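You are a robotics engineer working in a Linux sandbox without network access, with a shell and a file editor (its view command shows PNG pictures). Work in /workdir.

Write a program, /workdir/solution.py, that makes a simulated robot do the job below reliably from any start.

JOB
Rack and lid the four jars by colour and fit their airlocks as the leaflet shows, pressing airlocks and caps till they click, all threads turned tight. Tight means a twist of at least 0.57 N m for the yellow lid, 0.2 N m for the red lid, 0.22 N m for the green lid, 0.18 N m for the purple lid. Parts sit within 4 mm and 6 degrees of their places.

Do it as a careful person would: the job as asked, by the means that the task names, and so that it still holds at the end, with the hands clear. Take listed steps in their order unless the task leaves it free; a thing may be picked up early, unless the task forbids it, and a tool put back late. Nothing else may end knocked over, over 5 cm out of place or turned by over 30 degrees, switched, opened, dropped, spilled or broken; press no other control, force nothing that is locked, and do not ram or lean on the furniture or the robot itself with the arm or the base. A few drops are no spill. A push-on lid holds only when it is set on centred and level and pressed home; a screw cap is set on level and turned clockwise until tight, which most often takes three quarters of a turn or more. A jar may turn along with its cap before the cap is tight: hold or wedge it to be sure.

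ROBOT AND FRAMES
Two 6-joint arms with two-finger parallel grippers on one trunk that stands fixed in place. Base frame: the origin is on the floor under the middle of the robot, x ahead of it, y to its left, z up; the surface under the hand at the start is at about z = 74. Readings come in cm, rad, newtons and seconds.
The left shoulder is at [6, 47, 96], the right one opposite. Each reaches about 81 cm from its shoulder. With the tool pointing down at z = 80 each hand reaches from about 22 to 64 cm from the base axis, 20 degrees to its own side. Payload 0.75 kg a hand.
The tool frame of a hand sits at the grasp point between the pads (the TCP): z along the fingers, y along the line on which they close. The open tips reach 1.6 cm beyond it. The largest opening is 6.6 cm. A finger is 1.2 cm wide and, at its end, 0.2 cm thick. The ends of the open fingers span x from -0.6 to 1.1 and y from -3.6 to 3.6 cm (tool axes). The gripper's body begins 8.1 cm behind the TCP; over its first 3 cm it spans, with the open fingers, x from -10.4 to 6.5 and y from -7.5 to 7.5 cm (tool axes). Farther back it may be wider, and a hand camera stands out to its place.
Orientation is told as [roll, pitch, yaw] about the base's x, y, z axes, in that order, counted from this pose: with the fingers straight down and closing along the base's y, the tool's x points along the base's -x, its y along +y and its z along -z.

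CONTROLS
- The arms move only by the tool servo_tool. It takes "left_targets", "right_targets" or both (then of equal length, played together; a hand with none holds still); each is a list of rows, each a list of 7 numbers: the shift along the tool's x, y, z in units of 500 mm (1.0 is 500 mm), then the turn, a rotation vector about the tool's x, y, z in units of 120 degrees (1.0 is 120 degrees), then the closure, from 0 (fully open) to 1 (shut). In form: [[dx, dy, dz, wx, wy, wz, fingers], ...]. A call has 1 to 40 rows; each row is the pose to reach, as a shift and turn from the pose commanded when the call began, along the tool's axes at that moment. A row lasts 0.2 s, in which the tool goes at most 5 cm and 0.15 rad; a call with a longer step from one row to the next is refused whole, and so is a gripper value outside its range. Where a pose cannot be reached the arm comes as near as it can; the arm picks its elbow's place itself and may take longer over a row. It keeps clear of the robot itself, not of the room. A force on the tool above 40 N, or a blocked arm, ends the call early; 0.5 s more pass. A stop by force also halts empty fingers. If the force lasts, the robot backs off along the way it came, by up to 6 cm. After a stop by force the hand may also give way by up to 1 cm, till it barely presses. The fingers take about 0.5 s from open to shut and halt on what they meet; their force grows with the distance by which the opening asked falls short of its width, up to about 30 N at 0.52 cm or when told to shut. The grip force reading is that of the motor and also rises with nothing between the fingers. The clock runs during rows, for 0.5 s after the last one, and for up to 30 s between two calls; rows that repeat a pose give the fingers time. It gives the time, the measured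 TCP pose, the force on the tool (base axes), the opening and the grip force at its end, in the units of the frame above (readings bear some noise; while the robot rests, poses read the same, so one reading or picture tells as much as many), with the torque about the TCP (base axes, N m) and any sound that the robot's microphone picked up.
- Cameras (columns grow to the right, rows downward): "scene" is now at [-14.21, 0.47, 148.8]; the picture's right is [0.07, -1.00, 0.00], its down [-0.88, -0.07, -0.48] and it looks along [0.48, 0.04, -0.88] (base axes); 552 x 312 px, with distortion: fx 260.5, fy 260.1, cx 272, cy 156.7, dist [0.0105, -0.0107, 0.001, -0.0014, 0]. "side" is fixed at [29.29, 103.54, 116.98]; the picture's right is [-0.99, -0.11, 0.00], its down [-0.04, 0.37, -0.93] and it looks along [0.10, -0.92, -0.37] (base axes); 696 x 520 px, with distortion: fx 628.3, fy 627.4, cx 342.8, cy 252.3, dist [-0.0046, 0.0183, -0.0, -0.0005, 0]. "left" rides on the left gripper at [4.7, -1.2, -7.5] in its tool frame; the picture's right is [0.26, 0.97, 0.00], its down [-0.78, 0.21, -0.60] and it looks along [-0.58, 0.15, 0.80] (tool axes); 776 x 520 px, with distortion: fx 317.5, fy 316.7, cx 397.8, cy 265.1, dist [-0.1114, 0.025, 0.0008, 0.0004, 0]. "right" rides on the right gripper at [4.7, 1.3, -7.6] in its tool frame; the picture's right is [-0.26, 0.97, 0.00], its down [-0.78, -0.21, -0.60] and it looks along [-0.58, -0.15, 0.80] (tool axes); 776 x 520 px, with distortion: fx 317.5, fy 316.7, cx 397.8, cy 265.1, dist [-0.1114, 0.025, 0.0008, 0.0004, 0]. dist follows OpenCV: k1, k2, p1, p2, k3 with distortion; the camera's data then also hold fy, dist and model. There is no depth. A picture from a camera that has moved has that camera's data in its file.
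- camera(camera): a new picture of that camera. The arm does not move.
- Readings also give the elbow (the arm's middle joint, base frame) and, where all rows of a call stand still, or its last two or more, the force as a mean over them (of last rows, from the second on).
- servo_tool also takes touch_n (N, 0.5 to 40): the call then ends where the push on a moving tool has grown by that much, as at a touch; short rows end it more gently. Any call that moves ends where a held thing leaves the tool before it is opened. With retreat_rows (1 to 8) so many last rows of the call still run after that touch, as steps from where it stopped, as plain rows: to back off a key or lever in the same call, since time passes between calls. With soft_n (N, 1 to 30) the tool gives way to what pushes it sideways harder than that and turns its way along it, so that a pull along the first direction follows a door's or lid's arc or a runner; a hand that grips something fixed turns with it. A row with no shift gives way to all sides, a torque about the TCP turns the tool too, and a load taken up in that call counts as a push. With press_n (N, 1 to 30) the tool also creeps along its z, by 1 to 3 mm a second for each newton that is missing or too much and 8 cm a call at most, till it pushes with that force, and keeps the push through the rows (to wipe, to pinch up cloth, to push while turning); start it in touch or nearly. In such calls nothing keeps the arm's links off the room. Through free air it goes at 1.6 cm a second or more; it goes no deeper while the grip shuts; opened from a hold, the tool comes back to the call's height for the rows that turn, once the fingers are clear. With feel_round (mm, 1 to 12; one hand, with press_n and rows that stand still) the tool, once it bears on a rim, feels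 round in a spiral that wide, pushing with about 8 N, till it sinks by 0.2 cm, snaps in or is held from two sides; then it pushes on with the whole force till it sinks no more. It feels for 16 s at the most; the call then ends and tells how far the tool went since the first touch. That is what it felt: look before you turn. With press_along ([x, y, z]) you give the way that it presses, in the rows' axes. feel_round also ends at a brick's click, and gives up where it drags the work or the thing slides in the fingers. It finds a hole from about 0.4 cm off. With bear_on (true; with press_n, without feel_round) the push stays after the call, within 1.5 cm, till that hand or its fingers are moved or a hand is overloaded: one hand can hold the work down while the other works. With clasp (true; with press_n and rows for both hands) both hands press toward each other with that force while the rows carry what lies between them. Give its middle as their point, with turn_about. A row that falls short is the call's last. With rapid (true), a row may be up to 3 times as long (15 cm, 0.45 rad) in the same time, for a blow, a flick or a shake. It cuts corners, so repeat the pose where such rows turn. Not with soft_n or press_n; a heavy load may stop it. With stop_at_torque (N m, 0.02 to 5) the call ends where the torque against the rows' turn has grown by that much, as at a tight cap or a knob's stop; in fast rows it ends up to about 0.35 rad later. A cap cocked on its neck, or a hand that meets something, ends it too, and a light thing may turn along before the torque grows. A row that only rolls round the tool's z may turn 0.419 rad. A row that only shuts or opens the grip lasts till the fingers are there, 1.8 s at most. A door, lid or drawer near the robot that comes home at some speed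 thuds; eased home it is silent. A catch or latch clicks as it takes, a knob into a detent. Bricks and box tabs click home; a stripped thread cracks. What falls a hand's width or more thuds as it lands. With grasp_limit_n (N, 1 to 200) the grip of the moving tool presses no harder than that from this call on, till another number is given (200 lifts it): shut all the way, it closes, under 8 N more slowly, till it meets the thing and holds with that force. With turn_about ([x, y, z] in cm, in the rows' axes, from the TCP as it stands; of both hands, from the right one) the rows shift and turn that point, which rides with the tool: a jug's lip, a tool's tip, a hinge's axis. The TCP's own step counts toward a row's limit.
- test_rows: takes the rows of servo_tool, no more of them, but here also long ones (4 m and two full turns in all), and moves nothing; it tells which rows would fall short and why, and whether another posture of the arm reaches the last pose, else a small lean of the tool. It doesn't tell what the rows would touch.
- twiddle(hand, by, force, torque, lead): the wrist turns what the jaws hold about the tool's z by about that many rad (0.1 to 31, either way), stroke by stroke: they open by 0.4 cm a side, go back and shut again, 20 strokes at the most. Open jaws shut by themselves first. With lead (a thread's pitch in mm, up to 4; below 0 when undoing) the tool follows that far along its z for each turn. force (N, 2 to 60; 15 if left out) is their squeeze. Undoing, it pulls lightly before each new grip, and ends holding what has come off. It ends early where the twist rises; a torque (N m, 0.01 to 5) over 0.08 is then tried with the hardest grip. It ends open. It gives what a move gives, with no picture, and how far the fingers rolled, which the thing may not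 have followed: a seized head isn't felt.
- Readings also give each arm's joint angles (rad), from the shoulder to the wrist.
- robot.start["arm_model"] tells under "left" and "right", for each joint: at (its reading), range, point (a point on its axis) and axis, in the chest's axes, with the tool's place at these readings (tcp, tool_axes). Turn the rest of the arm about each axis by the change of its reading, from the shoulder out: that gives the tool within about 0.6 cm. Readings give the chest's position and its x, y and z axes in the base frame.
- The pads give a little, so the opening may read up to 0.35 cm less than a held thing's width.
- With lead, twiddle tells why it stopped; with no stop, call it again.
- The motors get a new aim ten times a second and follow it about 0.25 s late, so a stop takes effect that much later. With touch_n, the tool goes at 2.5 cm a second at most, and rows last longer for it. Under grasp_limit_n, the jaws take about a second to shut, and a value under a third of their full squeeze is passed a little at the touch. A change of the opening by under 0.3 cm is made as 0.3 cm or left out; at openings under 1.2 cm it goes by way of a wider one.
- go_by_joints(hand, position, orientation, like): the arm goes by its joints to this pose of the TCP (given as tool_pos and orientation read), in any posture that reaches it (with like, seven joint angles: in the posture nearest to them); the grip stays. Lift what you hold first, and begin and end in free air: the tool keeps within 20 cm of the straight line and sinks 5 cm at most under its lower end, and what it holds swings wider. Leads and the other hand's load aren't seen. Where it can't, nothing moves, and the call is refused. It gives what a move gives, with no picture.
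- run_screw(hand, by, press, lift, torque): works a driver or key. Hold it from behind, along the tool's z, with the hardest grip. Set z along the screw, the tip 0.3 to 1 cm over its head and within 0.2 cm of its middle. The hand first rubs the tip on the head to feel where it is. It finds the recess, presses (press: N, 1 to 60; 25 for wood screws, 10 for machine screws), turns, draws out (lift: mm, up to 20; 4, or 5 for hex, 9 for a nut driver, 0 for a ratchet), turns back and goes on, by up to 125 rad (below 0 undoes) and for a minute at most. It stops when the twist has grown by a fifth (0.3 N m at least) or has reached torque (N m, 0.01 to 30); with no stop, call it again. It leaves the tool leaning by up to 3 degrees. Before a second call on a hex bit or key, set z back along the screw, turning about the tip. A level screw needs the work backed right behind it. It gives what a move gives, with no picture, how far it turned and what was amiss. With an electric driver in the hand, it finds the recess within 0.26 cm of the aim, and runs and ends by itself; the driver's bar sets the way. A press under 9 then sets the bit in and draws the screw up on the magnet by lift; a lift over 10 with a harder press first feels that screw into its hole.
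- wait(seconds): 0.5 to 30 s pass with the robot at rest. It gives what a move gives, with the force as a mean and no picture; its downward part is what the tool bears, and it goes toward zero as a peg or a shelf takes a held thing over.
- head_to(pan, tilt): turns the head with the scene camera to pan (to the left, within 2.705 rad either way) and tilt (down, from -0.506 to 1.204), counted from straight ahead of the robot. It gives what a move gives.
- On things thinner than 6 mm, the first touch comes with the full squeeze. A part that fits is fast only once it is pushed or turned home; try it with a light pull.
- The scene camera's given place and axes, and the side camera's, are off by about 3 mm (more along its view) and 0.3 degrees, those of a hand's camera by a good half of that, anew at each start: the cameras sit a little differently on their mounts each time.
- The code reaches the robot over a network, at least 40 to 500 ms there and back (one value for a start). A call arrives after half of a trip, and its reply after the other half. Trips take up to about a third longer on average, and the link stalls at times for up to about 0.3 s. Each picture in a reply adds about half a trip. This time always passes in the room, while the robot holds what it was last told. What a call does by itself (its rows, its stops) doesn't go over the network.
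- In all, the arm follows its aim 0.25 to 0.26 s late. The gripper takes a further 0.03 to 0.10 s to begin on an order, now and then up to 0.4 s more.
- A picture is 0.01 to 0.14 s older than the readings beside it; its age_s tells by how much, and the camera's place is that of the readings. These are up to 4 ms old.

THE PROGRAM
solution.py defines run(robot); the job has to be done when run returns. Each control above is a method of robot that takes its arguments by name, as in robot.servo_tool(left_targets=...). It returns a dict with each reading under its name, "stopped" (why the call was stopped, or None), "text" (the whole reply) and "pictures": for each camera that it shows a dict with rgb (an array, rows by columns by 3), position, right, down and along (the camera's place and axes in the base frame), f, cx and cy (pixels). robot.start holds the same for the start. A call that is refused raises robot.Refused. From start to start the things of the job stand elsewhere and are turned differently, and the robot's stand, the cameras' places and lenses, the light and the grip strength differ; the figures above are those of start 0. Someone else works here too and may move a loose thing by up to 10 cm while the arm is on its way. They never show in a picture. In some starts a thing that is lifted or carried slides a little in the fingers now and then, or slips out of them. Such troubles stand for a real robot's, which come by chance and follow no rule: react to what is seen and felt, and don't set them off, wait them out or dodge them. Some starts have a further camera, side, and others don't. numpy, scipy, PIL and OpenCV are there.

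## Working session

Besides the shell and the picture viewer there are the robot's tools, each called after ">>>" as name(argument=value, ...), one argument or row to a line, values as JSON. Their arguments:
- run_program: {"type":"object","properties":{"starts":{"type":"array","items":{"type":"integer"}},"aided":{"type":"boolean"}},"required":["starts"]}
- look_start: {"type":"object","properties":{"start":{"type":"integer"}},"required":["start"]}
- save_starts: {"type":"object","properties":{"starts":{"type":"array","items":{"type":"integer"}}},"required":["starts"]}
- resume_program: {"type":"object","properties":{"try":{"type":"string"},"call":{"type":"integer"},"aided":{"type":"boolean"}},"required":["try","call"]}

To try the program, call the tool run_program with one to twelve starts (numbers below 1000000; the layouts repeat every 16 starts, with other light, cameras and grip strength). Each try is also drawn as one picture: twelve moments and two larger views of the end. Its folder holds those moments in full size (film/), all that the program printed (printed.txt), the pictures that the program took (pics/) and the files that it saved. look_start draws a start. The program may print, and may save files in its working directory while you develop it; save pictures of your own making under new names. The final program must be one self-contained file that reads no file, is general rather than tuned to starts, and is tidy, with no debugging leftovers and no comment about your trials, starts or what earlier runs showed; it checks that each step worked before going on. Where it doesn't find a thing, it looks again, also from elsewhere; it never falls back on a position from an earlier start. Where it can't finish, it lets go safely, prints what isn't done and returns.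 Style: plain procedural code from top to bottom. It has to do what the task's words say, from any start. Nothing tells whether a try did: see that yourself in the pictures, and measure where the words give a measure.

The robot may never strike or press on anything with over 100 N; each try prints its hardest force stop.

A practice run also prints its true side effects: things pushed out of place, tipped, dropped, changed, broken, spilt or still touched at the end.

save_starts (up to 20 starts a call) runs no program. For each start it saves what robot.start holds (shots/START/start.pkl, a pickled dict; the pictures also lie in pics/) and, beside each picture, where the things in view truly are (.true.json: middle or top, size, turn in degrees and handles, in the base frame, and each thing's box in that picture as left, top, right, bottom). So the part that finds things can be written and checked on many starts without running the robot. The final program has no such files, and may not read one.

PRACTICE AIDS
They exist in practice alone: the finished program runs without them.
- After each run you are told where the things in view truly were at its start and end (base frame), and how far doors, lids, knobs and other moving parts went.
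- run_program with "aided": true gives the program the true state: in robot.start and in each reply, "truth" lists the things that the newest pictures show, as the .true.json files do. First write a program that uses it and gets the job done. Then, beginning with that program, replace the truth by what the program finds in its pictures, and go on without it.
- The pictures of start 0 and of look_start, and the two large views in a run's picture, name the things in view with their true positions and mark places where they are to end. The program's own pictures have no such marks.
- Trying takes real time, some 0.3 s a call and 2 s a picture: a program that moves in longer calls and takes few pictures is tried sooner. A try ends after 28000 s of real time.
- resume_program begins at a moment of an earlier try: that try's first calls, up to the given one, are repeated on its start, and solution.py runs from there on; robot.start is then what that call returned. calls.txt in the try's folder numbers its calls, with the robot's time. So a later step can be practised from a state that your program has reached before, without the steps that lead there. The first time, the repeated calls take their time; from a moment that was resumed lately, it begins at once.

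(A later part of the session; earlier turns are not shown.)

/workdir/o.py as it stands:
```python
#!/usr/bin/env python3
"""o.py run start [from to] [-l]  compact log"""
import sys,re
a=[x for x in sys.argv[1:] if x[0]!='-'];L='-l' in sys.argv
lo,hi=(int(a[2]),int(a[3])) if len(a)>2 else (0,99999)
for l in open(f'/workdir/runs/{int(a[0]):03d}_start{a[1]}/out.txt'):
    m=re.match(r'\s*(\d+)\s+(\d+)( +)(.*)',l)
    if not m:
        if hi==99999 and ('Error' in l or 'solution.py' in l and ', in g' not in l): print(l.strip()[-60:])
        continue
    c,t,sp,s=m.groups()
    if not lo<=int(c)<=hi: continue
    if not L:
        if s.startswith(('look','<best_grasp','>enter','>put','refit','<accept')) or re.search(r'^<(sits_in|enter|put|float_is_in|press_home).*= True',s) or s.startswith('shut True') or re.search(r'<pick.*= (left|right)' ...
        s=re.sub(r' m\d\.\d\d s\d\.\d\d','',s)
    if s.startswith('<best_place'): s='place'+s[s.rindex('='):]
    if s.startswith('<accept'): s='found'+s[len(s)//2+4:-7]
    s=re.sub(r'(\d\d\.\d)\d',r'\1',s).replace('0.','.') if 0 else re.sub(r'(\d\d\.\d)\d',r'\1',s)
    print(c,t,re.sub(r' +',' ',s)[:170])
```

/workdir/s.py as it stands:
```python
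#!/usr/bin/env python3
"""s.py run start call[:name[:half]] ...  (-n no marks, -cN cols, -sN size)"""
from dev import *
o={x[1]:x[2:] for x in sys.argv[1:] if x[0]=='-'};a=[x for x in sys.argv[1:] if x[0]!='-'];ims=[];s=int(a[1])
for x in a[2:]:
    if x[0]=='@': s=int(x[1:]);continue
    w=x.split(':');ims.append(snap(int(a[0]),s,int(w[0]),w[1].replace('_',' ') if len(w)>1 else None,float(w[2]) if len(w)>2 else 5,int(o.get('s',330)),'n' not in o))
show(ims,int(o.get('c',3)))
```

>>> run_program(
  starts=[208,210,211,212,213,214,215,217,218,219,220,222],
  aided=true,
)

```text
start 208: the program ran to its end; ended at 2367 s after 1159 calls; force stops 6, the hardest at 61 N; side effects: none; picture: runs/019_start208/film.png
truly, at the start (base frame, cm): jar rack middle [41.4, 13.1, 75.8], turned -85.0 degrees; yellow banded jar middle [48.4, 37.2, 80.5], turned -90.0 degrees; blue float middle [42.7, -20.2, 76.7], turned 79.0 degrees; red banded jar middle [49.5, 55.4, 80.5], turned -96.0 degrees; blue float middle [37.7, -18.7, 76.7], turned -25.0 degrees; green banded jar middle [39.6, 52.8, 80.5], turned -90.0 degrees; blue float middle [27.3, -10.5, 76.7], turned 173.0 degrees; purple banded jar middle [48.4, 45.0, 80.5], turned -90.0 degrees; blue float middle [42.5, -29.2, 76.7], turned -116.0 degrees; yellow lid middle [30.8, 45.0, 75.9], turned -90.0 degrees; clear airlock middle [48.1, -12.3, 79.8], turned -90.0 degrees; white dust cap middle [34.1, -12.3, 75.6], turned -90.0 degrees; red lid middle [39.6, 37.2, 75.9], turned -90.0 degrees; clear airlock middle [61.0, -22.1, 75.6], turned 172.0 degrees; white dust cap middle [29.6, -18.1, 75.6], turned -90.0 degrees; green lid middle [30.8, 37.2, 75.9], turned -90.0 degrees
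truly, at the end (base frame, cm): jar rack middle [40.6, 11.8, 75.8], turned -83.0 degrees; yellow banded jar middle [39.3, 25.0, 80.5], turned -173.0 degrees; blue float middle [51.9, -55.6, 76.5], turned 166.0 degrees; red banded jar middle [40.5, 16.3, 80.5], turned -151.0 degrees; blue float middle [40.7, 16.4, 90.2], turned 75.0 degrees; green banded jar middle [54.3, -46.2, 76.8], turned -14.0 degrees; blue float middle [42.7, -1.8, 90.2], turned 120.0 degrees; purple banded jar middle [42.9, -1.7, 80.5], turned 68.0 degrees; blue float middle [39.3, 25.2, 90.2], turned 152.0 degrees; yellow lid middle [39.3, 25.0, 85.7], turned -29.0 degrees; clear airlock middle [39.3, 25.0, 88.7], turned -137.0 degrees; white dust cap middle [40.5, 16.3, 92.9], turned -144.0 degrees; red lid middle [40.5, 16.3, 85.7], turned -173.0 degrees; clear airlock middle [42.9, -1.7, 88.7], turned 121.0 degrees; white dust cap middle [39.3, 25.0, 92.9], turned -91.0 degrees; green lid middle [53.0, -51.2, 76.8], turned -14.0 degrees

start 210: the program ran to its end; ended at 1932 s after 937 calls; force stops 0; side effects: none; picture: runs/019_start210/film.png
truly, at the start (base frame, cm): jar rack middle [50.4, 6.6, 75.8], turned -96.0 degrees; yellow banded jar middle [57.9, 33.9, 80.5], turned -87.0 degrees; blue float middle [53.2, -22.6, 76.7], turned -91.0 degrees; red banded jar middle [62.5, 56.0, 79.5], turned 50.0 degrees; blue float middle [46.3, -21.9, 76.7], turned 114.0 degrees; green banded jar middle [48.1, 48.9, 80.5], turned -87.0 degrees; blue float middle [38.8, -28.6, 76.7], turned 44.0 degrees; purple banded jar middle [59.9, 44.1, 80.5], turned -26.0 degrees; blue float middle [56.4, -39.0, 75.7], turned 124.0 degrees; yellow lid middle [39.0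, 42.9, 75.9], turned 20.0 degrees; clear airlock middle [58.1, -17.3, 79.8], turned -90.0 degrees; white dust cap middle [44.1, -17.3, 75.6], turned -90.0 degrees; red lid middle [49.1, 33.3, 75.9], turned -87.0 degrees; clear airlock middle [62.3, -23.5, 76.6], turned 176.0 degrees; white dust cap middle [39.6, -23.1, 75.6], turned -90.0 degrees; green lid middle [40.3, 32.8, 75.9], turned -87.0 degrees
truly, at the end (base frame, cm): jar rack middle [50.1, 6.9, 75.8], turned -96.0 degrees; yellow banded jar middle [52.1, 20.2, 80.5], turned -164.0 degrees; blue float middle [51.2, 11.3, 90.2], turned -7.0 degrees; red banded jar middle [51.0, 11.1, 80.5], turned -62.0 degrees; blue float middle [52.1, 20.0, 90.2], turned -154.0 degrees; green banded jar middle [50.1, 2.3, 80.5], turned -128.0 degrees; blue float middle [49.1, -6.8, 90.2], turned 145.0 degrees; purple banded jar middle [49.3, -6.7, 80.5], turned -108.0 degrees; blue float middle [50.1, 2.6, 90.2], turned 118.0 degrees; yellow lid middle [52.1, 20.2, 85.7], turned 61.0 degrees; clear airlock middle [51.0, 11.1, 88.7], turned -7.0 degrees; white dust cap middle [50.1, 2.3, 92.9], turned -21.0 degrees; red lid middle [51.0, 11.1, 85.7], turned -121.0 degrees; clear airlock middle [50.1, 2.3, 88.7], turned -62.0 degrees; white dust cap middle [49.3, -6.7, 92.9], turned -3.0 degrees; green lid middle [50.1, 2.3, 85.7], turned -75.0 degrees

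start 211: the program ran to its end; ended at 2184 s after 1254 calls; force stops 0; side effects: none; picture: runs/019_start211/film.png
truly, at the start (base frame, cm): jar rack middle [47.4, 2.8, 75.8], turned -87.0 degrees; yellow banded jar middle [53.0, 27.4, 80.5], turned -92.0 degrees; blue float middle [48.6, -34.9, 76.7], turned -92.0 degrees; red banded jar middle [61.4, 44.9, 79.5], turned 164.0 degrees; blue float middle [39.0, -27.5, 76.7], turned 158.0 degrees; green banded jar middle [43.8, 44.1, 80.5], turned -140.0 degrees; blue float middle [46.8, -24.1, 76.7], turned 39.0 degrees; purple banded jar middle [53.3, 35.2, 80.5], turned -92.0 degrees; blue float middle [52.5, -45.1, 75.1], turned -179.0 degrees; yellow lid middle [34.2, 35.6, 75.9], turned -101.0 degrees; clear airlock middle [53.1, -22.3, 79.8], turned -90.0 degrees; white dust cap middle [39.1, -22.3, 75.6], turned -90.0 degrees; red lid middle [44.0, 33.1, 75.9], turned 70.0 degrees; clear airlock middle [53.1, -28.1, 79.8], turned -90.0 degrees; white dust cap middle [30.9, -25.4, 75.3], turned 47.0 degrees; green lid middle [35.4, 28.0, 75.9], turned -92.0 degrees
truly, at the end (base frame, cm): jar rack middle [46.7, 3.0, 75.8], turned -88.0 degrees; yellow banded jar middle [46.9, 16.5, 80.5], turned -114.0 degrees; blue float middle [47.3, -1.7, 90.2], turned 160.0 degrees; red banded jar middle [47.1, 7.6, 80.5], turned 83.0 degrees; blue float middle [47.1, 16.5, 90.2], turned -23.0 degrees; green banded jar middle [47.4, -1.5, 80.5], turned -150.0 degrees; blue float middle [47.1, 7.8, 90.2], turned 12.0 degrees; purple banded jar middle [48.4, -17.9, 77.6], turned 97.0 degrees; blue float middle [47.7, -10.5, 76.7], turned 2.0 degrees; yellow lid middle [46.9, 16.5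, 85.7], turned -172.0 degrees; clear airlock middle [46.9, 16.5, 88.7], turned 3.0 degrees; white dust cap middle [47.4, -1.5, 92.9], turned -177.0 degrees; red lid middle [47.1, 7.6, 85.7], turned -117.0 degrees; clear airlock middle [47.4, -1.5, 88.7], turned -13.0 degrees; white dust cap middle [47.1, 7.6, 92.9], turned -73.0 degrees; green lid middle [47.4, -1.5, 85.7], turned -42.0 degrees
Not done: the purple jar, from its step 'float' on.

start 212: the program ran to its end; ended at 1487 s after 893 calls; force stops 0; side effects: none; picture: runs/019_start212/film.png
truly, at the start (base frame, cm): jar rack middle [48.0, 3.2, 75.8], turned -85.0 degrees; yellow banded jar middle [52.8, 27.4, 80.5], turned -90.0 degrees; blue float middle [45.1, -22.3, 76.7], turned -90.0 degrees; red banded jar middle [60.2, 44.3, 79.7], turned 80.0 degrees; blue float middle [47.8, -29.8, 76.7], turned -169.0 degrees; green banded jar middle [44.0, 43.0, 80.5], turned -90.0 degrees; blue float middle [40.9, -27.8, 76.7], turned -24.0 degrees; purple banded jar middle [52.8, 35.2, 80.5], turned -90.0 degrees; blue float middle [48.0, -39.1, 76.7], turned 178.0 degrees; yellow lid middle [35.2, 35.2, 75.9], turned -90.0 degrees; clear airlock middle [53.1, -22.3, 79.8], turned -90.0 degrees; white dust cap middle [39.1, -22.3, 75.6], turned -90.0 degrees; red lid middle [43.3, 33.4, 75.9], turned 93.0 degrees; clear airlock middle [66.2, -29.8, 75.6], turned 179.0 degrees; white dust cap middle [34.6, -28.1, 75.6], turned -90.0 degrees; green lid middle [35.2, 27.4, 75.9], turned -90.0 degrees
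truly, at the end (base frame, cm): jar rack middle [47.8, 3.1, 75.8], turned -85.0 degrees; yellow banded jar middle [47.3, 16.5, 80.5], turned -126.0 degrees; blue float middle [47.4, 16.6, 90.2], turned -144.0 degrees; red banded jar middle [48.1, 7.5, 80.5], turned -5.0 degrees; blue float middle [48.3, 7.5, 90.2], turned -142.0 degrees; green banded jar middle [48.9, -1.5, 80.5], turned 6.0 degrees; blue float middle [48.9, -1.7, 90.2], turned -49.0 degrees; purple banded jar middle [49.5, -10.4, 80.5], turned -102.0 degrees; blue float middle [49.7, -10.4, 90.2], turned -56.0 degrees; yellow lid middle [47.3, 16.5, 85.7], turned 38.0 degrees; clear airlock middle [47.3, 16.5, 88.7], turned -9.0 degrees; white dust cap middle [48.1, 7.5, 92.9], turned -131.0 degrees; red lid middle [48.1, 7.5, 85.7], turned 146.0 degrees; clear airlock middle [49.5, -10.4, 88.7], turned -106.0 degrees; white dust cap middle [48.9, -1.5, 92.9], turned 20.0 degrees; green lid middle [48.9, -1.5, 85.7], turned -6.0 degrees

start 213: the program ran to its end; ended at 1605 s after 914 calls; force stops 0; side effects: none; picture: runs/019_start213/film.png
truly, at the start (base frame, cm): jar rack middle [48.1, 17.1, 75.8], turned -89.0 degrees; yellow banded jar middle [53.4, 42.2, 80.5], turned -90.0 degrees; blue float middle [48.7, -19.1, 76.7], turned 38.0 degrees; red banded jar middle [61.3, 62.4, 79.5], turned -82.0 degrees; blue float middle [47.0, -5.6, 76.7], turned 136.0 degrees; green banded jar middle [41.7, 70.5, 76.7], turned 179.0 degrees; blue float middle [40.3, -13.8, 76.7], turned -130.0 degrees; purple banded jar middle [53.7, 52.0, 80.5], turned 22.0 degrees; blue float middle [45.1, -24.7, 76.7], turned -90.0 degrees; yellow lid middle [32.5, 50.6,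 75.9], turned 165.0 degrees; clear airlock middle [53.1, -7.3, 79.8], turned -90.0 degrees; white dust cap middle [39.1, -7.3, 75.6], turned -90.0 degrees; red lid middle [43.5, 43.2, 75.9], turned -8.0 degrees; clear airlock middle [53.1, -13.1, 79.8], turned -90.0 degrees; white dust cap middle [32.5, -13.1, 75.6], turned -61.0 degrees; green lid middle [35.8, 42.2, 75.9], turned -90.0 degrees
truly, at the end (base frame, cm): jar rack middle [47.9, 17.6, 75.8], turned -89.0 degrees; yellow banded jar middle [48.2, 31.1, 80.5], turned -170.0 degrees; blue float middle [48.8, 4.2, 90.2], turned 111.0 degrees; red banded jar middle [48.3, 22.2, 80.5], turned 159.0 degrees; blue float middle [48.4, 30.9, 90.2], turned 150.0 degrees; green banded jar middle [48.5, 13.0, 80.5], turned -96.0 degrees; blue float middle [48.4, 22.1, 90.2], turned -86.0 degrees; purple banded jar middle [48.9, 4.2, 80.5], turned -32.0 degrees; blue float middle [48.7, 13.0, 90.2], turned -80.0 degrees; yellow lid middle [48.2, 31.1, 85.7], turned 171.0 degrees; clear airlock middle [48.2, 31.1, 88.7], turned -122.0 degrees; white dust cap middle [48.3, 22.2, 92.9], turned -77.0 degrees; red lid middle [48.3, 22.2, 85.7], turned -20.0 degrees; clear airlock middle [48.9, 4.2, 88.7], turned -46.0 degrees; white dust cap middle [48.2, 31.1, 92.9], turned -78.0 degrees; green lid middle [48.5, 13.0, 85.7], turned -89.0 degrees

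start 214: the program ran to its end; ended at 1555 s after 868 calls; force stops 0; side effects: none; picture: runs/019_start214/film.png
truly, at the start (base frame, cm): jar rack middle [45.9, -2.5, 75.8], turned -89.0 degrees; yellow banded jar middle [53.4, 22.2, 80.5], turned -90.0 degrees; blue float middle [45.7, -26.0, 76.7], turned 67.0 degrees; red banded jar middle [52.8, 40.6, 80.5], turned 173.0 degrees; blue float middle [29.7, -36.4, 75.1], turned -91.0 degrees; green banded jar middle [44.6, 37.8, 80.5], turned -90.0 degrees; blue float middle [36.6, -34.0, 76.7], turned 176.0 degrees; purple banded jar middle [53.4, 30.0, 80.5], turned -90.0 degrees; blue float middle [45.5, -41.5, 76.7], turned -60.0 degrees; yellow lid middle [32.5, 30.5, 75.9], turned -53.0 degrees; clear airlock middle [53.1, -27.3, 79.8], turned -90.0 degrees; white dust cap middle [39.1, -27.3, 75.6], turned -90.0 degrees; red lid middle [44.6, 22.2, 75.9], turned -90.0 degrees; clear airlock middle [53.1, -33.1, 79.8], turned -90.0 degrees; white dust cap middle [31.8, -29.7, 75.6], turned 7.0 degrees; green lid middle [35.8, 22.2, 75.9], turned -90.0 degrees
truly, at the end (base frame, cm): jar rack middle [45.3, -2.6, 75.8], turned -88.0 degrees; yellow banded jar middle [45.6, 11.0, 80.5], turned -125.0 degrees; blue float middle [45.6, 10.8, 90.2], turned -149.0 degrees; red banded jar middle [45.7, 1.9, 80.5], turned -139.0 degrees; blue float middle [46.0, -16.3, 90.2], turned 57.0 degrees; green banded jar middle [46.1, -7.0, 80.5], turned -87.0 degrees; blue float middle [46.0, -6.8, 90.2], turned -56.0 degrees; purple banded jar middle [46.3, -16.2, 80.5], turned -72.0 degrees; blue float middle [45.6, 1.7, 90.2], turned -72.0 degrees; yellow lid middle [45.6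, 11.0, 85.7], turned 90.0 degrees; clear airlock middle [45.6, 11.0, 88.7], turned -2.0 degrees; white dust cap middle [45.7, 1.9, 92.9], turned -134.0 degrees; red lid middle [45.7, 1.9, 85.7], turned -145.0 degrees; clear airlock middle [45.7, 1.9, 88.7], turned -86.0 degrees; white dust cap middle [46.3, -16.2, 92.9], turned -94.0 degrees; green lid middle [46.1, -7.0, 85.7], turned -49.0 degrees

start 215: the program ran to its end; ended at 1644 s after 948 calls; force stops 0; side effects: none; picture: runs/019_start215/film.png
truly, at the start (base frame, cm): jar rack middle [48.7, 2.8, 75.8], turned -91.0 degrees; yellow banded jar middle [53.4, 27.2, 80.5], turned -90.0 degrees; blue float middle [45.1, -22.3, 76.7], turned -90.0 degrees; red banded jar middle [66.8, 40.7, 76.8], turned 89.0 degrees; blue float middle [59.3, -31.3, 75.1], turned -90.0 degrees; green banded jar middle [44.6, 42.8, 80.5], turned -90.0 degrees; blue float middle [44.8, -28.4, 76.7], turned -8.0 degrees; purple banded jar middle [53.4, 35.0, 80.5], turned -90.0 degrees; blue float middle [39.4, -42.5, 76.7], turned -44.0 degrees; yellow lid middle [35.8, 35.0, 75.9], turned -90.0 degrees; clear airlock middle [53.1, -22.3, 79.8], turned -90.0 degrees; white dust cap middle [37.2, -23.5, 75.6], turned -61.0 degrees; red lid middle [44.6, 27.2, 75.9], turned -90.0 degrees; clear airlock middle [53.1, -28.1, 79.8], turned -90.0 degrees; white dust cap middle [32.3, -30.7, 75.6], turned 61.0 degrees; green lid middle [35.8, 27.2, 75.9], turned -90.0 degrees
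truly, at the end (base frame, cm): jar rack middle [48.3, 2.8, 75.8], turned -91.0 degrees; yellow banded jar middle [49.0, 16.5, 80.5], turned -114.0 degrees; blue float middle [49.1, 16.7, 90.2], turned -137.0 degrees; red banded jar middle [48.9, 7.3, 80.5], turned 166.0 degrees; blue float middle [48.5, -10.7, 90.2], turned -30.0 degrees; green banded jar middle [48.7, -1.6, 80.5], turned -104.0 degrees; blue float middle [48.9, 7.3, 90.2], turned -40.0 degrees; purple banded jar middle [48.5, -10.7, 80.5], turned -102.0 degrees; blue float middle [48.8, -1.8, 90.2], turned 75.0 degrees; yellow lid middle [49.0, 16.5, 85.7], turned 2.0 degrees; clear airlock middle [49.0, 16.5, 88.7], turned -3.0 degrees; white dust cap middle [49.0, 16.5, 92.9], turned -90.0 degrees; red lid middle [48.9, 7.3, 85.7], turned -118.0 degrees; clear airlock middle [48.7, -1.6, 88.7], turned -15.0 degrees; white dust cap middle [48.7, -1.6, 92.9], turned 164.0 degrees; green lid middle [48.7, -1.6, 85.7], turned -45.0 degrees

start 217: the program ran to its end; ended at 1430 s after 877 calls; force stops 0; side effects: none; picture: runs/019_start217/film.png
truly, at the start (base frame, cm): jar rack middle [40.0, 7.1, 75.8], turned -94.0 degrees; yellow banded jar middle [48.4, 32.2, 80.5], turned -90.0 degrees; blue float middle [40.7, -18.4, 76.7], turned 46.0 degrees; red banded jar middle [56.5, 47.0, 79.5], turned -173.0 degrees; blue float middle [40.2, -24.0, 76.7], turned 9.0 degrees; green banded jar middle [39.9, 42.0, 80.5], turned -1.0 degrees; blue float middle [40.1, -28.9, 76.7], turned -90.0 degrees; purple banded jar middle [48.4, 40.0, 80.5], turned -90.0 degrees; blue float middle [54.0, -26.6, 75.7], turned 1.0 degrees; yellow lid middle [30.8, 40.0, 75.9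], turned -90.0 degrees; clear airlock middle [48.1, -17.3, 79.8], turned -90.0 degrees; white dust cap middle [34.1, -17.3, 75.6], turned -90.0 degrees; red lid middle [37.5, 32.1, 75.9], turned -87.0 degrees; clear airlock middle [48.1, -23.1, 79.8], turned -90.0 degrees; white dust cap middle [27.3, -27.2, 75.6], turned -154.0 degrees; green lid middle [30.8, 32.2, 75.9], turned -90.0 degrees
truly, at the end (base frame, cm): jar rack middle [39.5, 7.5, 75.8], turned -95.0 degrees; yellow banded jar middle [41.2, 20.8, 80.5], turned -106.0 degrees; blue float middle [40.6, 12.0, 90.2], turned 11.0 degrees; red banded jar middle [40.6, 12.1, 80.5], turned 124.0 degrees; blue float middle [41.2, 20.6, 90.2], turned 80.0 degrees; green banded jar middle [39.7, 3.0, 80.5], turned 69.0 degrees; blue float middle [38.9, -6.0, 90.2], turned -139.0 degrees; purple banded jar middle [38.8, -6.1, 80.5], turned -95.0 degrees; blue float middle [39.5, 2.8, 90.2], turned 85.0 degrees; yellow lid middle [41.2, 20.8, 85.7], turned -62.0 degrees; clear airlock middle [41.2, 20.8, 88.7], turned -69.0 degrees; white dust cap middle [38.8, -6.1, 92.9], turned -155.0 degrees; red lid middle [40.6, 12.1, 85.7], turned -88.0 degrees; clear airlock middle [40.6, 12.1, 88.7], turned -5.0 degrees; white dust cap middle [40.6, 12.1, 92.9], turned 112.0 degrees; green lid middle [39.7, 3.0, 85.7], turned 13.0 degrees

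start 218: the program ran to its end; ended at 1530 s after 875 calls; force stops 0; side effects: none; picture: runs/019_start218/film.png
truly, at the start (base frame, cm): jar rack middle [39.9, 7.3, 75.8], turned -76.0 degrees; yellow banded jar middle [48.4, 32.2, 80.5], turned -90.0 degrees; blue float middle [40.1, -17.3, 76.7], turned -90.0 degrees; red banded jar middle [51.7, 48.2, 80.5], turned -80.0 degrees; blue float middle [32.6, -15.2, 76.7], turned 27.0 degrees; green banded jar middle [39.6, 47.8, 80.5], turned -90.0 degrees; blue float middle [27.0, -27.9, 76.7], turned 99.0 degrees; purple banded jar middle [48.4, 40.0, 80.5], turned -90.0 degrees; blue float middle [44.1, -37.0, 76.7], turned 50.0 degrees; yellow lid middle [30.8, 40.0, 75.9], turned -90.0 degrees; clear airlock middle [48.1, -17.3, 79.8], turned -90.0 degrees; white dust cap middle [35.0, -20.8, 75.6], turned 83.0 degrees; red lid middle [39.9, 38.3, 75.9], turned 40.0 degrees; clear airlock middle [51.9, -23.6, 76.6], turned 173.0 degrees; white dust cap middle [29.6, -23.1, 75.6], turned -90.0 degrees; green lid middle [31.0, 33.3, 75.9], turned -92.0 degrees
truly, at the end (base frame, cm): jar rack middle [39.3, 7.6, 75.8], turned -77.0 degrees; yellow banded jar middle [36.6, 21.0, 80.5], turned -87.0 degrees; blue float middle [36.5, 20.8, 90.2], turned -111.0 degrees; red banded jar middle [38.8, 12.2, 80.5], turned -127.0 degrees; blue float middle [38.8, 12.4, 90.2], turned -7.0 degrees; green banded jar middle [40.9, 3.3, 80.5], turned -24.0 degrees; blue float middle [41.0, 3.3, 90.2], turned 49.0 degrees; purple banded jar middle [43.1, -5.6, 80.5], turned -170.0 degrees; blue float middle [43.0, -5.8, 90.2], turned -92.0 degrees; yellow lid middle [36.6, 21.0,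 85.7], turned 106.0 degrees; clear airlock middle [38.8, 12.2, 88.7], turned -6.0 degrees; white dust cap middle [40.9, 3.3, 92.9], turned -115.0 degrees; red lid middle [38.8, 12.2, 85.7], turned 88.0 degrees; clear airlock middle [40.9, 3.3, 88.7], turned -39.0 degrees; white dust cap middle [43.1, -5.6, 92.9], turned -155.0 degrees; green lid middle [40.9, 3.3, 85.7], turned -49.0 degrees

start 219: the program ran to its end; ended at 1731 s after 1107 calls; force stops 0; side effects: none; picture: runs/019_start219/film.png
truly, at the start (base frame, cm): jar rack middle [40.6, 8.3, 75.8], turned -88.0 degrees; yellow banded jar middle [48.4, 32.2, 80.5], turned -90.0 degrees; blue float middle [41.4, -16.2, 76.7], turned 32.0 degrees; red banded jar middle [61.4, 52.5, 76.8], turned -68.0 degrees; blue float middle [41.5, -28.4, 76.7], turned -134.0 degrees; green banded jar middle [39.6, 41.8, 80.5], turned -2.0 degrees; blue float middle [24.8, -29.2, 75.1], turned -87.0 degrees; purple banded jar middle [48.4, 40.0, 80.5], turned -90.0 degrees; blue float middle [54.1, -37.7, 75.7], turned -163.0 degrees; yellow lid middle [30.8, 40.0, 75.9], turned -90.0 degrees; clear airlock middle [48.1, -17.3, 79.8], turned -90.0 degrees; white dust cap middle [34.1, -17.3, 75.6], turned -90.0 degrees; red lid middle [39.8, 33.9, 75.9], turned 41.0 degrees; clear airlock middle [48.1, -23.1, 79.8], turned -90.0 degrees; white dust cap middle [29.6, -23.1, 75.6], turned -90.0 degrees; green lid middle [30.8, 32.2, 75.9], turned -90.0 degrees
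truly, at the end (base frame, cm): jar rack middle [40.1, 8.3, 75.8], turned -88.0 degrees; yellow banded jar middle [40.2, 21.8, 80.5], turned -98.0 degrees; blue float middle [41.2, -16.3, 76.7], turned 32.0 degrees; red banded jar middle [40.5, 13.0, 80.5], turned 101.0 degrees; blue float middle [40.0, 22.0, 90.2], turned 1.0 degrees; green banded jar middle [40.9, 3.8, 80.5], turned -18.0 degrees; blue float middle [24.7, -29.3, 75.1], turned -88.0 degrees; purple banded jar middle [41.1, -5.2, 80.5], turned -74.0 degrees; blue float middle [40.3, 21.4, 93.6], turned -61.0 degrees; yellow lid middle [40.2, 21.8, 85.7], turned -43.0 degrees; clear airlock middle [40.2, 21.8, 88.7], turned -60.0 degrees; white dust cap middle [33.9, -17.4, 75.6], turned -90.0 degrees; red lid middle [40.5, 13.0, 85.7], turned 46.0 degrees; clear airlock middle [40.5, 13.0, 88.7], turned 26.0 degrees; white dust cap middle [29.4, -23.2, 75.6], turned -90.0 degrees; green lid middle [40.9, 3.8, 85.7], turned -11.0 degrees
Not done: the yellow jar, from its step 'float' on.
Not done: the red jar, from its step 'float' on.
Not done: the green jar, from its step 'float' on.
Not done: the purple jar, from its step 'float' on.

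start 220: the program ran to its end; ended at 1527 s after 932 calls; force stops 0; side effects: none; picture: runs/019_start220/film.png
truly, at the start (base frame, cm): jar rack middle [44.7, 1.3, 75.8], turned -93.0 degrees; yellow banded jar middle [53.4, 27.2, 80.5], turned -90.0 degrees; blue float middle [40.2, -27.4, 76.7], turned 115.0 degrees; red banded jar middle [55.3, 43.3, 80.5], turned -22.0 degrees; blue float middle [59.9, -31.0, 75.1], turned 96.0 degrees; green banded jar middle [41.8, 55.1, 76.8], turned 2.0 degrees; blue float middle [44.2, -32.2, 76.7], turned 66.0 degrees; purple banded jar middle [53.4, 35.0, 80.5], turned -90.0 degrees; blue float middle [30.5, -34.4, 75.7], turned -141.0 degrees; yellow lid middle [35.8, 35.0, 75.9], turned -90.0 degrees; clear airlock middle [53.1, -22.3, 79.8], turned -90.0 degrees; white dust cap middle [39.1, -22.3, 75.6], turned -90.0 degrees; red lid middle [43.1, 32.9, 75.9], turned 113.0 degrees; clear airlock middle [53.1, -28.1, 79.8], turned -90.0 degrees; white dust cap middle [33.0, -26.5, 75.6], turned -163.0 degrees; green lid middle [35.8, 27.2, 75.9], turned -90.0 degrees
truly, at the end (base frame, cm): jar rack middle [44.2, 1.5, 75.8], turned -94.0 degrees; yellow banded jar middle [45.5, 14.8, 80.5], turned -118.0 degrees; blue float middle [45.2, 5.9, 90.2], turned -157.0 degrees; red banded jar middle [45.0, 5.9, 80.5], turned -85.0 degrees; blue float middle [43.9, -11.9, 90.2], turned 103.0 degrees; green banded jar middle [44.5, -3.0, 80.5], turned -22.0 degrees; blue float middle [45.7, 15.1, 90.2], turned 27.0 degrees; purple banded jar middle [44.0, -12.0, 80.5], turned -108.0 degrees; blue float middle [44.5, -3.3, 90.2], turned -22.0 degrees; yellow lid middle [45.5,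 14.8, 85.7], turned -166.0 degrees; clear airlock middle [45.5, 14.8, 88.7], turned -123.0 degrees; white dust cap middle [45.0, 5.9, 92.9], turned -151.0 degrees; red lid middle [45.0, 5.9, 85.7], turned 158.0 degrees; clear airlock middle [45.0, 5.9, 88.7], turned -109.0 degrees; white dust cap middle [44.0, -12.0, 92.9], turned -75.0 degrees; green lid middle [44.5, -3.0, 85.7], turned -15.0 degrees

start 222: the program ran to its end; ended at 1868 s after 1015 calls; force stops 0; side effects: none; picture: runs/019_start222/film.png
truly, at the start (base frame, cm): jar rack middle [49.6, -3.0, 75.8], turned -90.0 degrees; yellow banded jar middle [53.4, 22.2, 80.5], turned -90.0 degrees; blue float middle [32.7, -26.1, 76.7], turned -83.0 degrees; red banded jar middle [57.3, 40.7, 80.5], turned -123.0 degrees; blue float middle [45.1, -33.1, 76.7], turned -90.0 degrees; green banded jar middle [42.0, 41.0, 80.5], turned 136.0 degrees; blue float middle [44.3, -40.1, 76.7], turned -75.0 degrees; purple banded jar middle [66.3, 25.7, 76.8], turned 94.0 degrees; blue float middle [53.8, -50.9, 75.1], turned 177.0 degrees; yellow lid middle [35.8, 30.0, 75.9], turned -90.0 degrees; clear airlock middle [53.1, -27.3, 79.8], turned -90.0 degrees; white dust cap middle [39.1, -27.3, 75.6], turned -90.0 degrees; red lid middle [45.1, 26.0, 75.9], turned -80.0 degrees; clear airlock middle [53.1, -33.1, 79.8], turned -90.0 degrees; white dust cap middle [37.3, -33.1, 75.6], turned -171.0 degrees; green lid middle [35.8, 22.2, 75.9], turned -90.0 degrees
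truly, at the end (base frame, cm): jar rack middle [49.0, -1.9, 75.8], turned -90.0 degrees; yellow banded jar middle [49.7, 11.7, 80.5], turned -125.0 degrees; blue float middle [49.9, -6.3, 90.2], turned -130.0 degrees; red banded jar middle [49.5, 2.6, 80.5], turned -81.0 degrees; blue float middle [49.9, 11.8, 90.2], turned 155.0 degrees; green banded jar middle [49.7, -6.5, 80.5], turned 132.0 degrees; blue float middle [49.4, 2.4, 90.2], turned -93.0 degrees; purple banded jar middle [49.6, -15.5, 80.5], turned 125.0 degrees; yellow lid middle [49.7, 11.7, 85.7], turned -160.0 degrees; clear airlock middle [49.7, 11.7, 88.7], turned -15.0 degrees; white dust cap middle [49.5, 2.6, 92.9], turned -136.0 degrees; red lid middle [49.5, 2.6, 85.7], turned -168.0 degrees; clear airlock middle [49.5, 2.6, 88.7], turned -3.0 degrees; white dust cap middle [49.7, 11.7, 92.9], turned -11.0 degrees; green lid middle [49.7, -6.5, 85.7], turned -133.0 degrees; clear airlock middle [49.6, -15.5, 88.7], turned -14.0 degrees
```

```bash
cd /workdir && ./an.py 19 208 211 219 222 210 | cut -c1-220 | head -150
```

```text
== 208: 82:enter greenjar 18c; 154:lose purplelid; 284:tw6 0.87-0.87; 341:tw8 0.43-0.43; 399:tw8 0.51-0.55; 460:tw9 0.42-0.55; 467:enter purplejar 66c FAIL; 536:enter purplejar 69c FAIL; 605:noplace purplejar; 605:set_as
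== 211: 108:enter redjar 19c; 279:tw5 0.8-0.82; 334:tw6 0.43-0.67; 396:tw9 0.72-0.72; 453:tw9 0.44-0.55; 567:via airlock4; 692:via float4; 708:reach_round float4; 711:nopick; 736:float_is_in float4; 743:!!!! stopped in r
== 219: 134:via redjar; 198:enter purplelid 17c; 329:tw10 0.82-0.83; 390:tw11 0.53-0.56; 445:tw6 0.46-0.48; 509:tw12 0.59-0.7; 687:float_is_in float1; 696:shut ; 699:nopick; 705:shut ; 708:nopick; 716:shut ; 719:nopick; 
== 222: 137:via purplejar; 206:enter purplelid 26c; 246:enter greenlid 17c; 358:tw13 0.87-0.9; 409:tw3 0.4-0.49; 464:tw6 0.47-0.48; 524:tw10 0.46-0.54; 634:via airlock3; 748:reach_round float4; 751:nopick; 762:via float4
== 210: 14:lose float3; 14:lose airlock1; 46:search 49s True; 292:tw6 0.81-0.84; 348:tw7 0.41-0.42; 404:tw5 0.45-0.47; 464:tw8 0.44-0.5; 483:nograsp airlock1; 547:enter airlock3 20c; 588:via airlock1; 637:via airlock2; 6
```

```bash
cd /workdir && ./an.py 19 | sed -E 's/[0-9]+:tw[0-9]+ [-0-9.]+; //g' | cut -c1-900; ./o.py 19 208 440 520 -l | cut -c1-190
```

```text
== 208: 82:enter greenjar 18c; 154:lose purplelid; 467:enter purplejar 66c FAIL; 536:enter purplejar 69c FAIL; 605:noplace purplejar; 605:set_aside purplejar; 612:lose purplejar; 628:via purplejar; 631:lose cap1; 728:via airlock4; 776:via airlock1; 826:via float3; 981:enter cap4 35c; 1055:via cap1; 1111:!!at 57 N; 1111:follow ; 1111:travel ; 1112:!!at 57 N; 1112:follow ; 1112:travel ; 1113:!!at 61 N; 1113:follow ; 1113:travel ; 1115:!!at 49 N; 1115:follow ; 1115:travel ; 1122:!!at 40 N; 1122:follow ; 1123:!!at 40 N; 1123:follow ; ...2367s END [None, None, None, None]
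== 210: 14:lose float3; 14:lose airlock1; 46:search 49s True; 483:nograsp airlock1; 547:enter airlock3 20c; 588:via airlock1; 637:via airlock2; 645:lose airlock2; 679:lose float2; 796:enter cap3 17c; 831:enter cap2 17c; 864:enter cap1 17c; 1931s END [None, None, None, None]
== 211: 108:enter redjar 19c; 567:via airlock4; 692:via float4; 708:reach_round float4; 711:nopick; 736:float_is_in float4; 743:!!!! stopped in row 1 (right hand): the he; 747:enter float4 67c FAIL; 814:via float4; 830:reach_round float4; 833:nopick; 844:via float4; 879:!!heard: thud; 881:float_is_in float4; 888:shut ; 891:nopick; 898:shut ; 901:nopick; 909:shut ; 912:nopick; 919:shut ; 922:nopick; 932:shut ; 935:nopick; 943:shut ; 946:nopick; 953:shut ; 956:nopick; 965:shut ; 968:nopick; ...2184s END [None, None, None, 'float']
== 212: 60:lose purplejar; 60:reach_round purplejar; 63:nopick; 154:enter yellowjar 20c; 631:enter float2 40c; 759:enter cap3 17c; 793:enter cap1 17c; 1487s END [None, None, None, None]
== 213: 54:lose purplejar; 54:nopick; 144:via greenjar; 702:via float3; 834:enter cap3 17c; 868:enter cap1 17c; 1605s END [None, None, None, None]
== 214: 184:enter greenlid 17c; 696:via float2; 743:enter cap1 17c; 1555s END [None, None, None, None]
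== 215: 54:lose redjar; 135:via redjar; 194:enter purplelid 35c; 402:enter redjar 30c; 746:via float4; 788:via cap4; 836:enter cap1 26c; 1644s END [None, None, None, None]
== 217: 644:enter float2 29c; 1430s END [None, None, None, None]
== 218: 167:enter purplelid 17c; 493:enter airlock4 20c; 550:lose float3; 559:via airlock3; 607:via airlock2; 804:enter cap1 17c; 1530s END [None, None, None, None]
== 219: 134:via redjar; 198:enter purplelid 17c; 687:float_is_in float1; 696:shut ; 699:nopick; 705:shut ; 708:nopick; 716:shut ; 719:nopick; 726:shut ; 729:nopick; 736:shut ; 739:nopick; 746:shut ; 749:nopick; 755:shut ; 758:nopick; 766:shut ; 769:nopick; 777:shut ; 780:nopick; 786:shut ; 789:nopick; 797:shut ; 800:nopick; 807:shut ; 810:nopick; 816:shut ; 819:nopick; 826:shut ; ...1731s END ['float', 'float', 'float', 'float']
== 220: 134:via greenjar; 201:enter greenlid 17c; 631:enter float2 50c; 745:via float4; 789:enter cap4 26c; 833:enter cap1 17c; 1527s END [None, None, None, None]
== 222: 137:via purplejar; 206:enter purplelid 26c; 246:enter greenlid 17c; 634:via airlock3; 748:reach_round float4; 751:nopick; 762:via float4; 794:float_is_in float4; 822:reach_round float4; 825:nopick; 833:via float4; 1868s END [None, None, None, None]
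441 940 >tighten_with_both_hands right purple jar(33.2,-1.62,80.5) t1 m0.05 s0.27 err(-0.25,-0.01,0.01) T0 purple lid(33.2,-1.59,85.7) t1 m0.79 s1.00
444 948 refit m0.01 (0.03,-0.58,-0.67) purple jar(37.0,-0.24,95.4) t36 m0.85 s0.39 err(-0.05,-0.54,-0.77) T35
444 948 look r purple jar(37.0,-0.24,95.4) t36 m0.85 s0.39 err(-0.05,-0.54,-0.77) T35 rack m0.81 in(0.81,0.02,6.35)
446 954 refit m0.47 (0.07,0.62,0.36) purple jar(37.0,0.32,96.2) t34 m0.89 s0.58 err(-0.14,0.01,0.02) T35
446 954 look l purple jar(37.0,0.32,96.2) t34 m0.89 s0.58 err(-0.14,0.01,0.02) T35 rack m0.12 in(0.03,-0.06,6.15)
448 958 look l purple jar(37.0,0.35,96.2) t35 m0.88 s0.57 err(-0.11,0.03,-0.04) T35 rack m0.00 in(-0.00,-0.07,6.15)
451 965 <twist_felt right = 0.21
452 966 <twist_felt right = 0.29
453 968 <twist_felt right = 0.26
454 970 <twist_felt right = 0.31
455 971 <twist_felt right = 0.30
456 973 <twist_felt right = 0.36
457 974 <twist_felt right = 0.28
458 976 <twist_felt right = 0.42
459 977 <twist_felt right = 0.55
460 978 <twist_tight right 0.18 = True
463 982 look l purple jar(37.0,0.35,96.5) t36 m0.85 s0.58 err(-0.07,0.03,-0.09) T34 rack m0.00 in(-0.00,-0.10,6.20)
464 988 place= 3.24 @rack(33.2,-1.36,80.5) t0 (32.9,-1.64,86.7)
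464 988 >put right purple jar(37.0,0.36,96.6) t36 m0.85 s0.58 err(-0.10,0.04,-0.09) T34 @rack(33.2,-1.36,80.5) t0 (32.9,-1.64,86.7) True
467 995 refit m0.14 (0.90,-0.00,-0.33) purple jar(34.0,-1.64,85.4) t4 m0.77 s0.44 err(0.79,-0.02,-0.41) T2
467 995 look r purple jar(34.0,-1.64,85.4) t4 m0.77 s0.44 err(0.79,-0.02,-0.41) T2 rack m0.53 in(0.81,0.02,6.56)
467 995 >enter right purple jar(34.0,-1.64,85.4) t4 m0.77 s0.44 err(0.79,-0.02,-0.41) T2 @rack(33.2,-1.36,80.5) t0
469 998 look r purple jar(33.4,-1.31,84.6) t0 m0.77 s0.44 err(0.88,0.02,-0.34) T3 rack m0.52 in(0.81,0.02,6.54)
471 1001 look r purple jar(33.3,-1.43,83.5) t0 m0.77 s0.44 err(0.80,0.00,-0.35) T4 rack m0.54 in(0.82,0.02,6.53)
474 1006 look r purple jar(33.7,-1.32,82.4) t1 m0.75 s0.42 err(0.86,0.01,-0.30) T3 rack m0.51 in(0.82,0.02,6.52)
477 1010 look r purple jar(33.3,-1.43,83.8) t1 m0.77 s0.44 err(0.88,-0.08,-0.30) T4 rack m0.58 in(0.83,0.03,6.49)
479 1013 look r purple jar(33.2,-1.37,83.5) t0 m0.79 s0.44 err(0.82,-0.03,-0.29) T4 rack m0.58 in(0.83,0.04,6.47)
484 1021 look r purple jar(33.6,-1.59,82.5) t0 m0.77 s0.44 err(0.82,-0.05,-0.30) T4 rack m0.51 in(0.83,0.04,6.47)
487 1025 look r purple jar(33.4,-1.61,83.8) t1 m0.78 s0.44 err(0.87,-0.07,-0.26) T4 rack m0.54 in(0.84,0.05,6.44)
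489 1028 look r purple jar(33.4,-1.23,83.8) t0 m0.76 s0.44 err(0.84,-0.09,-0.21) T3 rack m0.55 in(0.84,0.05,6.42)
494 1036 look r purple jar(33.9,-1.48,82.4) t1 m0.76 s0.44 err(0.93,-0.04,-0.26) T3 rack m0.51 in(0.84,0.05,6.42)
497 1040 look r purple jar(33.3,-1.33,84.3) t0 m0.77 s0.44 err(0.95,0.00,-0.25) T3 rack m0.61 in(0.85,0.06,6.40)
499 1042 look r purple jar(33.4,-1.23,84.0) t0 m0.76 s0.44 err(0.89,-0.09,-0.21) T3 rack m0.56 in(0.85,0.07,6.39)
502 1047 look r purple jar(33.9,-1.25,82.8) t2 m0.42 s0.56 err(1.20,-0.01,-0.19) T4 rack m0.55 in(0.83,0.06,6.38)
505 1052 look r purple jar(33.2,-1.46,84.2) t0 m0.38 s0.54 err(1.21,-0.02,-0.23) T6 rack m0.54 in(0.83,0.06,6.39)
507 1054 look r purple jar(33.3,-1.35,83.8) t0 m0.41 s0.56 err(1.21,-0.01,-0.26) T5 rack m0.52 in(0.83,0.06,6.40)
512 1063 look r purple jar(33.9,-1.34,82.6) t1 m0.15 s0.54 err(1.60,-0.00,-0.33) T8 rack m0.50 in(0.83,0.06,6.40)
515 1068 look r purple jar(33.3,-1.62,83.6) t1 m0.14 s0.54 err(1.58,0.02,-0.33) T9 rack m0.56 in(0.83,0.06,6.40)
517 1070 look r purple jar(33.2,-1.48,83.2) t0 m0.16 s0.54 err(1.58,0.06,-0.34) T9 rack m0.56 in(0.83,0.06,6.40)
```

```bash
cd /workdir && ./s.py 19 208 444 467 474 609 -c2 -s420 && ./o.py 19 208 600 660 -l | cut -c1-200 | head -40; ./o.py 19 208 1100 1130 -l | cut -c1-250
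```

```text
604 1214 look r purple jar(33.1,-1.03,82.7) t1 m0.01 s0.64 err(-1.81,2.07,-0.72) T28 rack m0.85 in(-0.57,-0.38,6.18)
605 1217 <enter = False
605 1217 place= inf @rack(33.2,-1.36,80.5) t0 (32.4,-1.79,86.6)
605 1217 place= inf @rack(33.2,-1.36,80.5) t0 (32.4,-1.79,86.6)
605 1217 place= inf @rack(33.2,-1.36,80.5) t0 (32.4,-1.79,86.6)
605 1217 >set_aside right purple jar(33.1,-1.31,83.2) t1 m0.01 s0.64 err(-1.87,2.09,-0.73) T29
608 1225 look r purple jar(42.8,-40.4,80.3) t0 m0.00 s0.75 err(-1.86,2.14,-0.74) T28 rack m0.00 in(-0.58,-0.38,6.18)
612 1232 <lose purple jar(42.7,-40.4,79.2) t0 m0.14 s1.00 = None
612 1232 found0.06,0.22) T90 purple jar(40.9,-38.6,76.9) t91 m0.73 s1.00
612 1232 look r purple jar(40.9,-38.6,77.0) t91 m0.92 s0.59 err(-0.00,-0.06,0.22) T90 rack m0.00
612 1232 <set_aside = None
612 1232 >fit_one jar
612 1232 <best_grasp purple jar(40.9,-38.6,77.0) t91 m0.92 s0.59 err(-0.00,-0.06,0.22) T90 = grasp right g1 sl45 c13.8 o6.6
614 1240 refit m0.65 (0.42,-0.74,0.48) cap 1(27.8,-31.6,75.8) t28 m0.83 s1.00
614 1240 look r rack m0.00
616 1246 look r rack m0.00
618 1250 look r rack m0.00
620 1253 look r rack m0.00
620 1253 >bring purple jar(40.9,-38.6,76.9) t90 m0.90 s0.59 err(-0.09,-0.01,0.07) T90 @rack(33.2,-1.40,80.5) t0 
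620 1253 <best_grasp purple jar(40.9,-38.6,76.9) t90 m0.90 s0.59 err(-0.09,-0.01,0.07) T90 = grasp right g1 sl45 c13.7 o6.6
622 1260 refit m0.26 (-0.04,0.60,-0.13) cap 1(27.8,-31.0,75.7) t15 m0.75 s1.00
622 1260 look r purple jar(40.9,-38.6,76.9) t90 m0.93 s0.57 err(-0.08,-0.01,0.08) T90 rack m0.00
624 1262 look r purple jar(40.9,-38.6,76.9) t90 m0.97 s0.57 err(-0.07,-0.02,0.08) T90 rack m0.00
626 1267 shut True 5.42 32.8
628 1269 refit m0.52 (0.26,-0.07,0.32) cap 1(28.0,-31.1,76.0) t17 m0.78 s0.37
628 1269 look r purple jar(40.9,-38.6,80.7) t90 m0.97 s0.38 err(-0.08,-0.06,0.08) T90 rack m0.00 in(1.44,0.05,1.73)
628 1269 <pick purple jar(40.9,-38.6,80.7) t90 m0.97 s0.38 err(-0.08,-0.06,0.08) T90 = right
628 1269 place= 13.1 @None(43.0,-40.5,79.5) t0 (43.0,-40.7,81.7)
628 1269 >put right purple jar(40.9,-38.6,80.7) t90 m0.97 s0.38 err(-0.08,-0.06,0.08) T90 @None(43.0,-40.5,79.5) t0 (43.0,-40.7,81.7) False
631 1278 <lose cap 1(28.0,-31.1,76.0) t17 m0.14 s0.62 = None
631 1278 found9 cap 1(27.0,-30.3,75.1) t28 m0.99 s0.59
631 1278 look r purple jar(42.9,-40.6,81.7) t0 m0.68 s0.34 err(-0.10,-0.04,0.04) T1 rack m0.00 in(1.44,0.04,1.71)
633 1280 look r purple jar(42.9,-40.5,80.5) t0 m0.61 s0.34 err(-0.16,-0.05,0.08) T1 rack m0.00 in(1.44,0.05,1.70)
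637 1287 look r purple jar(43.1,-40.3,79.6) t1 m0.64 s0.57 err(-0.08,0.01,0.10) T0 rack m0.00
637 1287 >fit_one jar
637 1287 <best_grasp purple jar(43.1,-40.3,79.6) t1 m0.64 s0.57 err(-0.08,0.01,0.10) T0 = grasp right g0 sl15 c0.2 o6.6
637 1287 >bring purple jar(43.1,-40.3,79.6) t1 m0.64 s0.57 err(-0.08,0.01,0.10) T0 @rack(33.2,-1.37,80.5) t0 
637 1287 <best_grasp purple jar(43.1,-40.3,79.6) t1 m0.64 s0.57 err(-0.08,0.01,0.10) T0 = grasp right g0 sl15 c0.2 o6.6
639 1292 look r purple jar(43.1,-40.3,79.6) t1 m0.26 s1.00 err(-0.08,0.02,0.10) T0 rack m0.00
641 1295 look r purple jar(43.1,-40.3,79.6) t1 m0.40 s0.72 err(-0.09,-0.00,0.11) T0 rack m0.00
1109 2232 look l rack m0.04
1109 2232 >slide_rack (41.8,13.4,75.8) 1
1111 2234 !! stopped in row 22 (left hand): the force on the tool passed its limit at 57 N (the readings are from after the stop); the commanded pose is now the measured one [] [[-
1111 2240 <follow = False
1111 2240 <travel left (40.6,30.7,81.4) = False
1112 2240 !! stopped in row 4 (left hand): the force on the tool passed its limit at 57 N (the readings are from after the stop); the commanded pose is now the measured one [] [[-7
1112 2241 <follow = False
1112 2241 <travel left (40.7,30.6,81.5) = False
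1113 2241 !! stopped in row 4 (left hand): the force on the tool passed its limit at 61 N (the readings are from after the stop); the commanded pose is now the measured one [] [[-4
1113 2243 <follow = False
1113 2243 <travel left (40.7,30.6,81.4) = False
1115 2248 !! stopped in row 15 (left hand): the force on the tool passed its limit at 49 N (the readings are from after the stop); the commanded pose is now the measured one [] [[0
1115 2251 <follow = False
1115 2251 <travel left (40.3,30.4,81.7) = False
1117 2257 look l rack m0.00
1121 2269 look r rack m0.00
1122 2269 !! stopped in row 7 (left hand): the force on the tool passed its limit at 40 N (the readings are from after the stop); the commanded pose is now the measured one [] [[-2
1122 2272 <follow = False
1123 2272 !! stopped in row 6 (left hand): the force on the tool passed its limit at 40 N (the readings are from after the stop); the commanded pose is now the measured one [] [[-4
1123 2274 <follow = False
1125 2279 look l rack m0.02
1126 2279 look r rack m0.49
```

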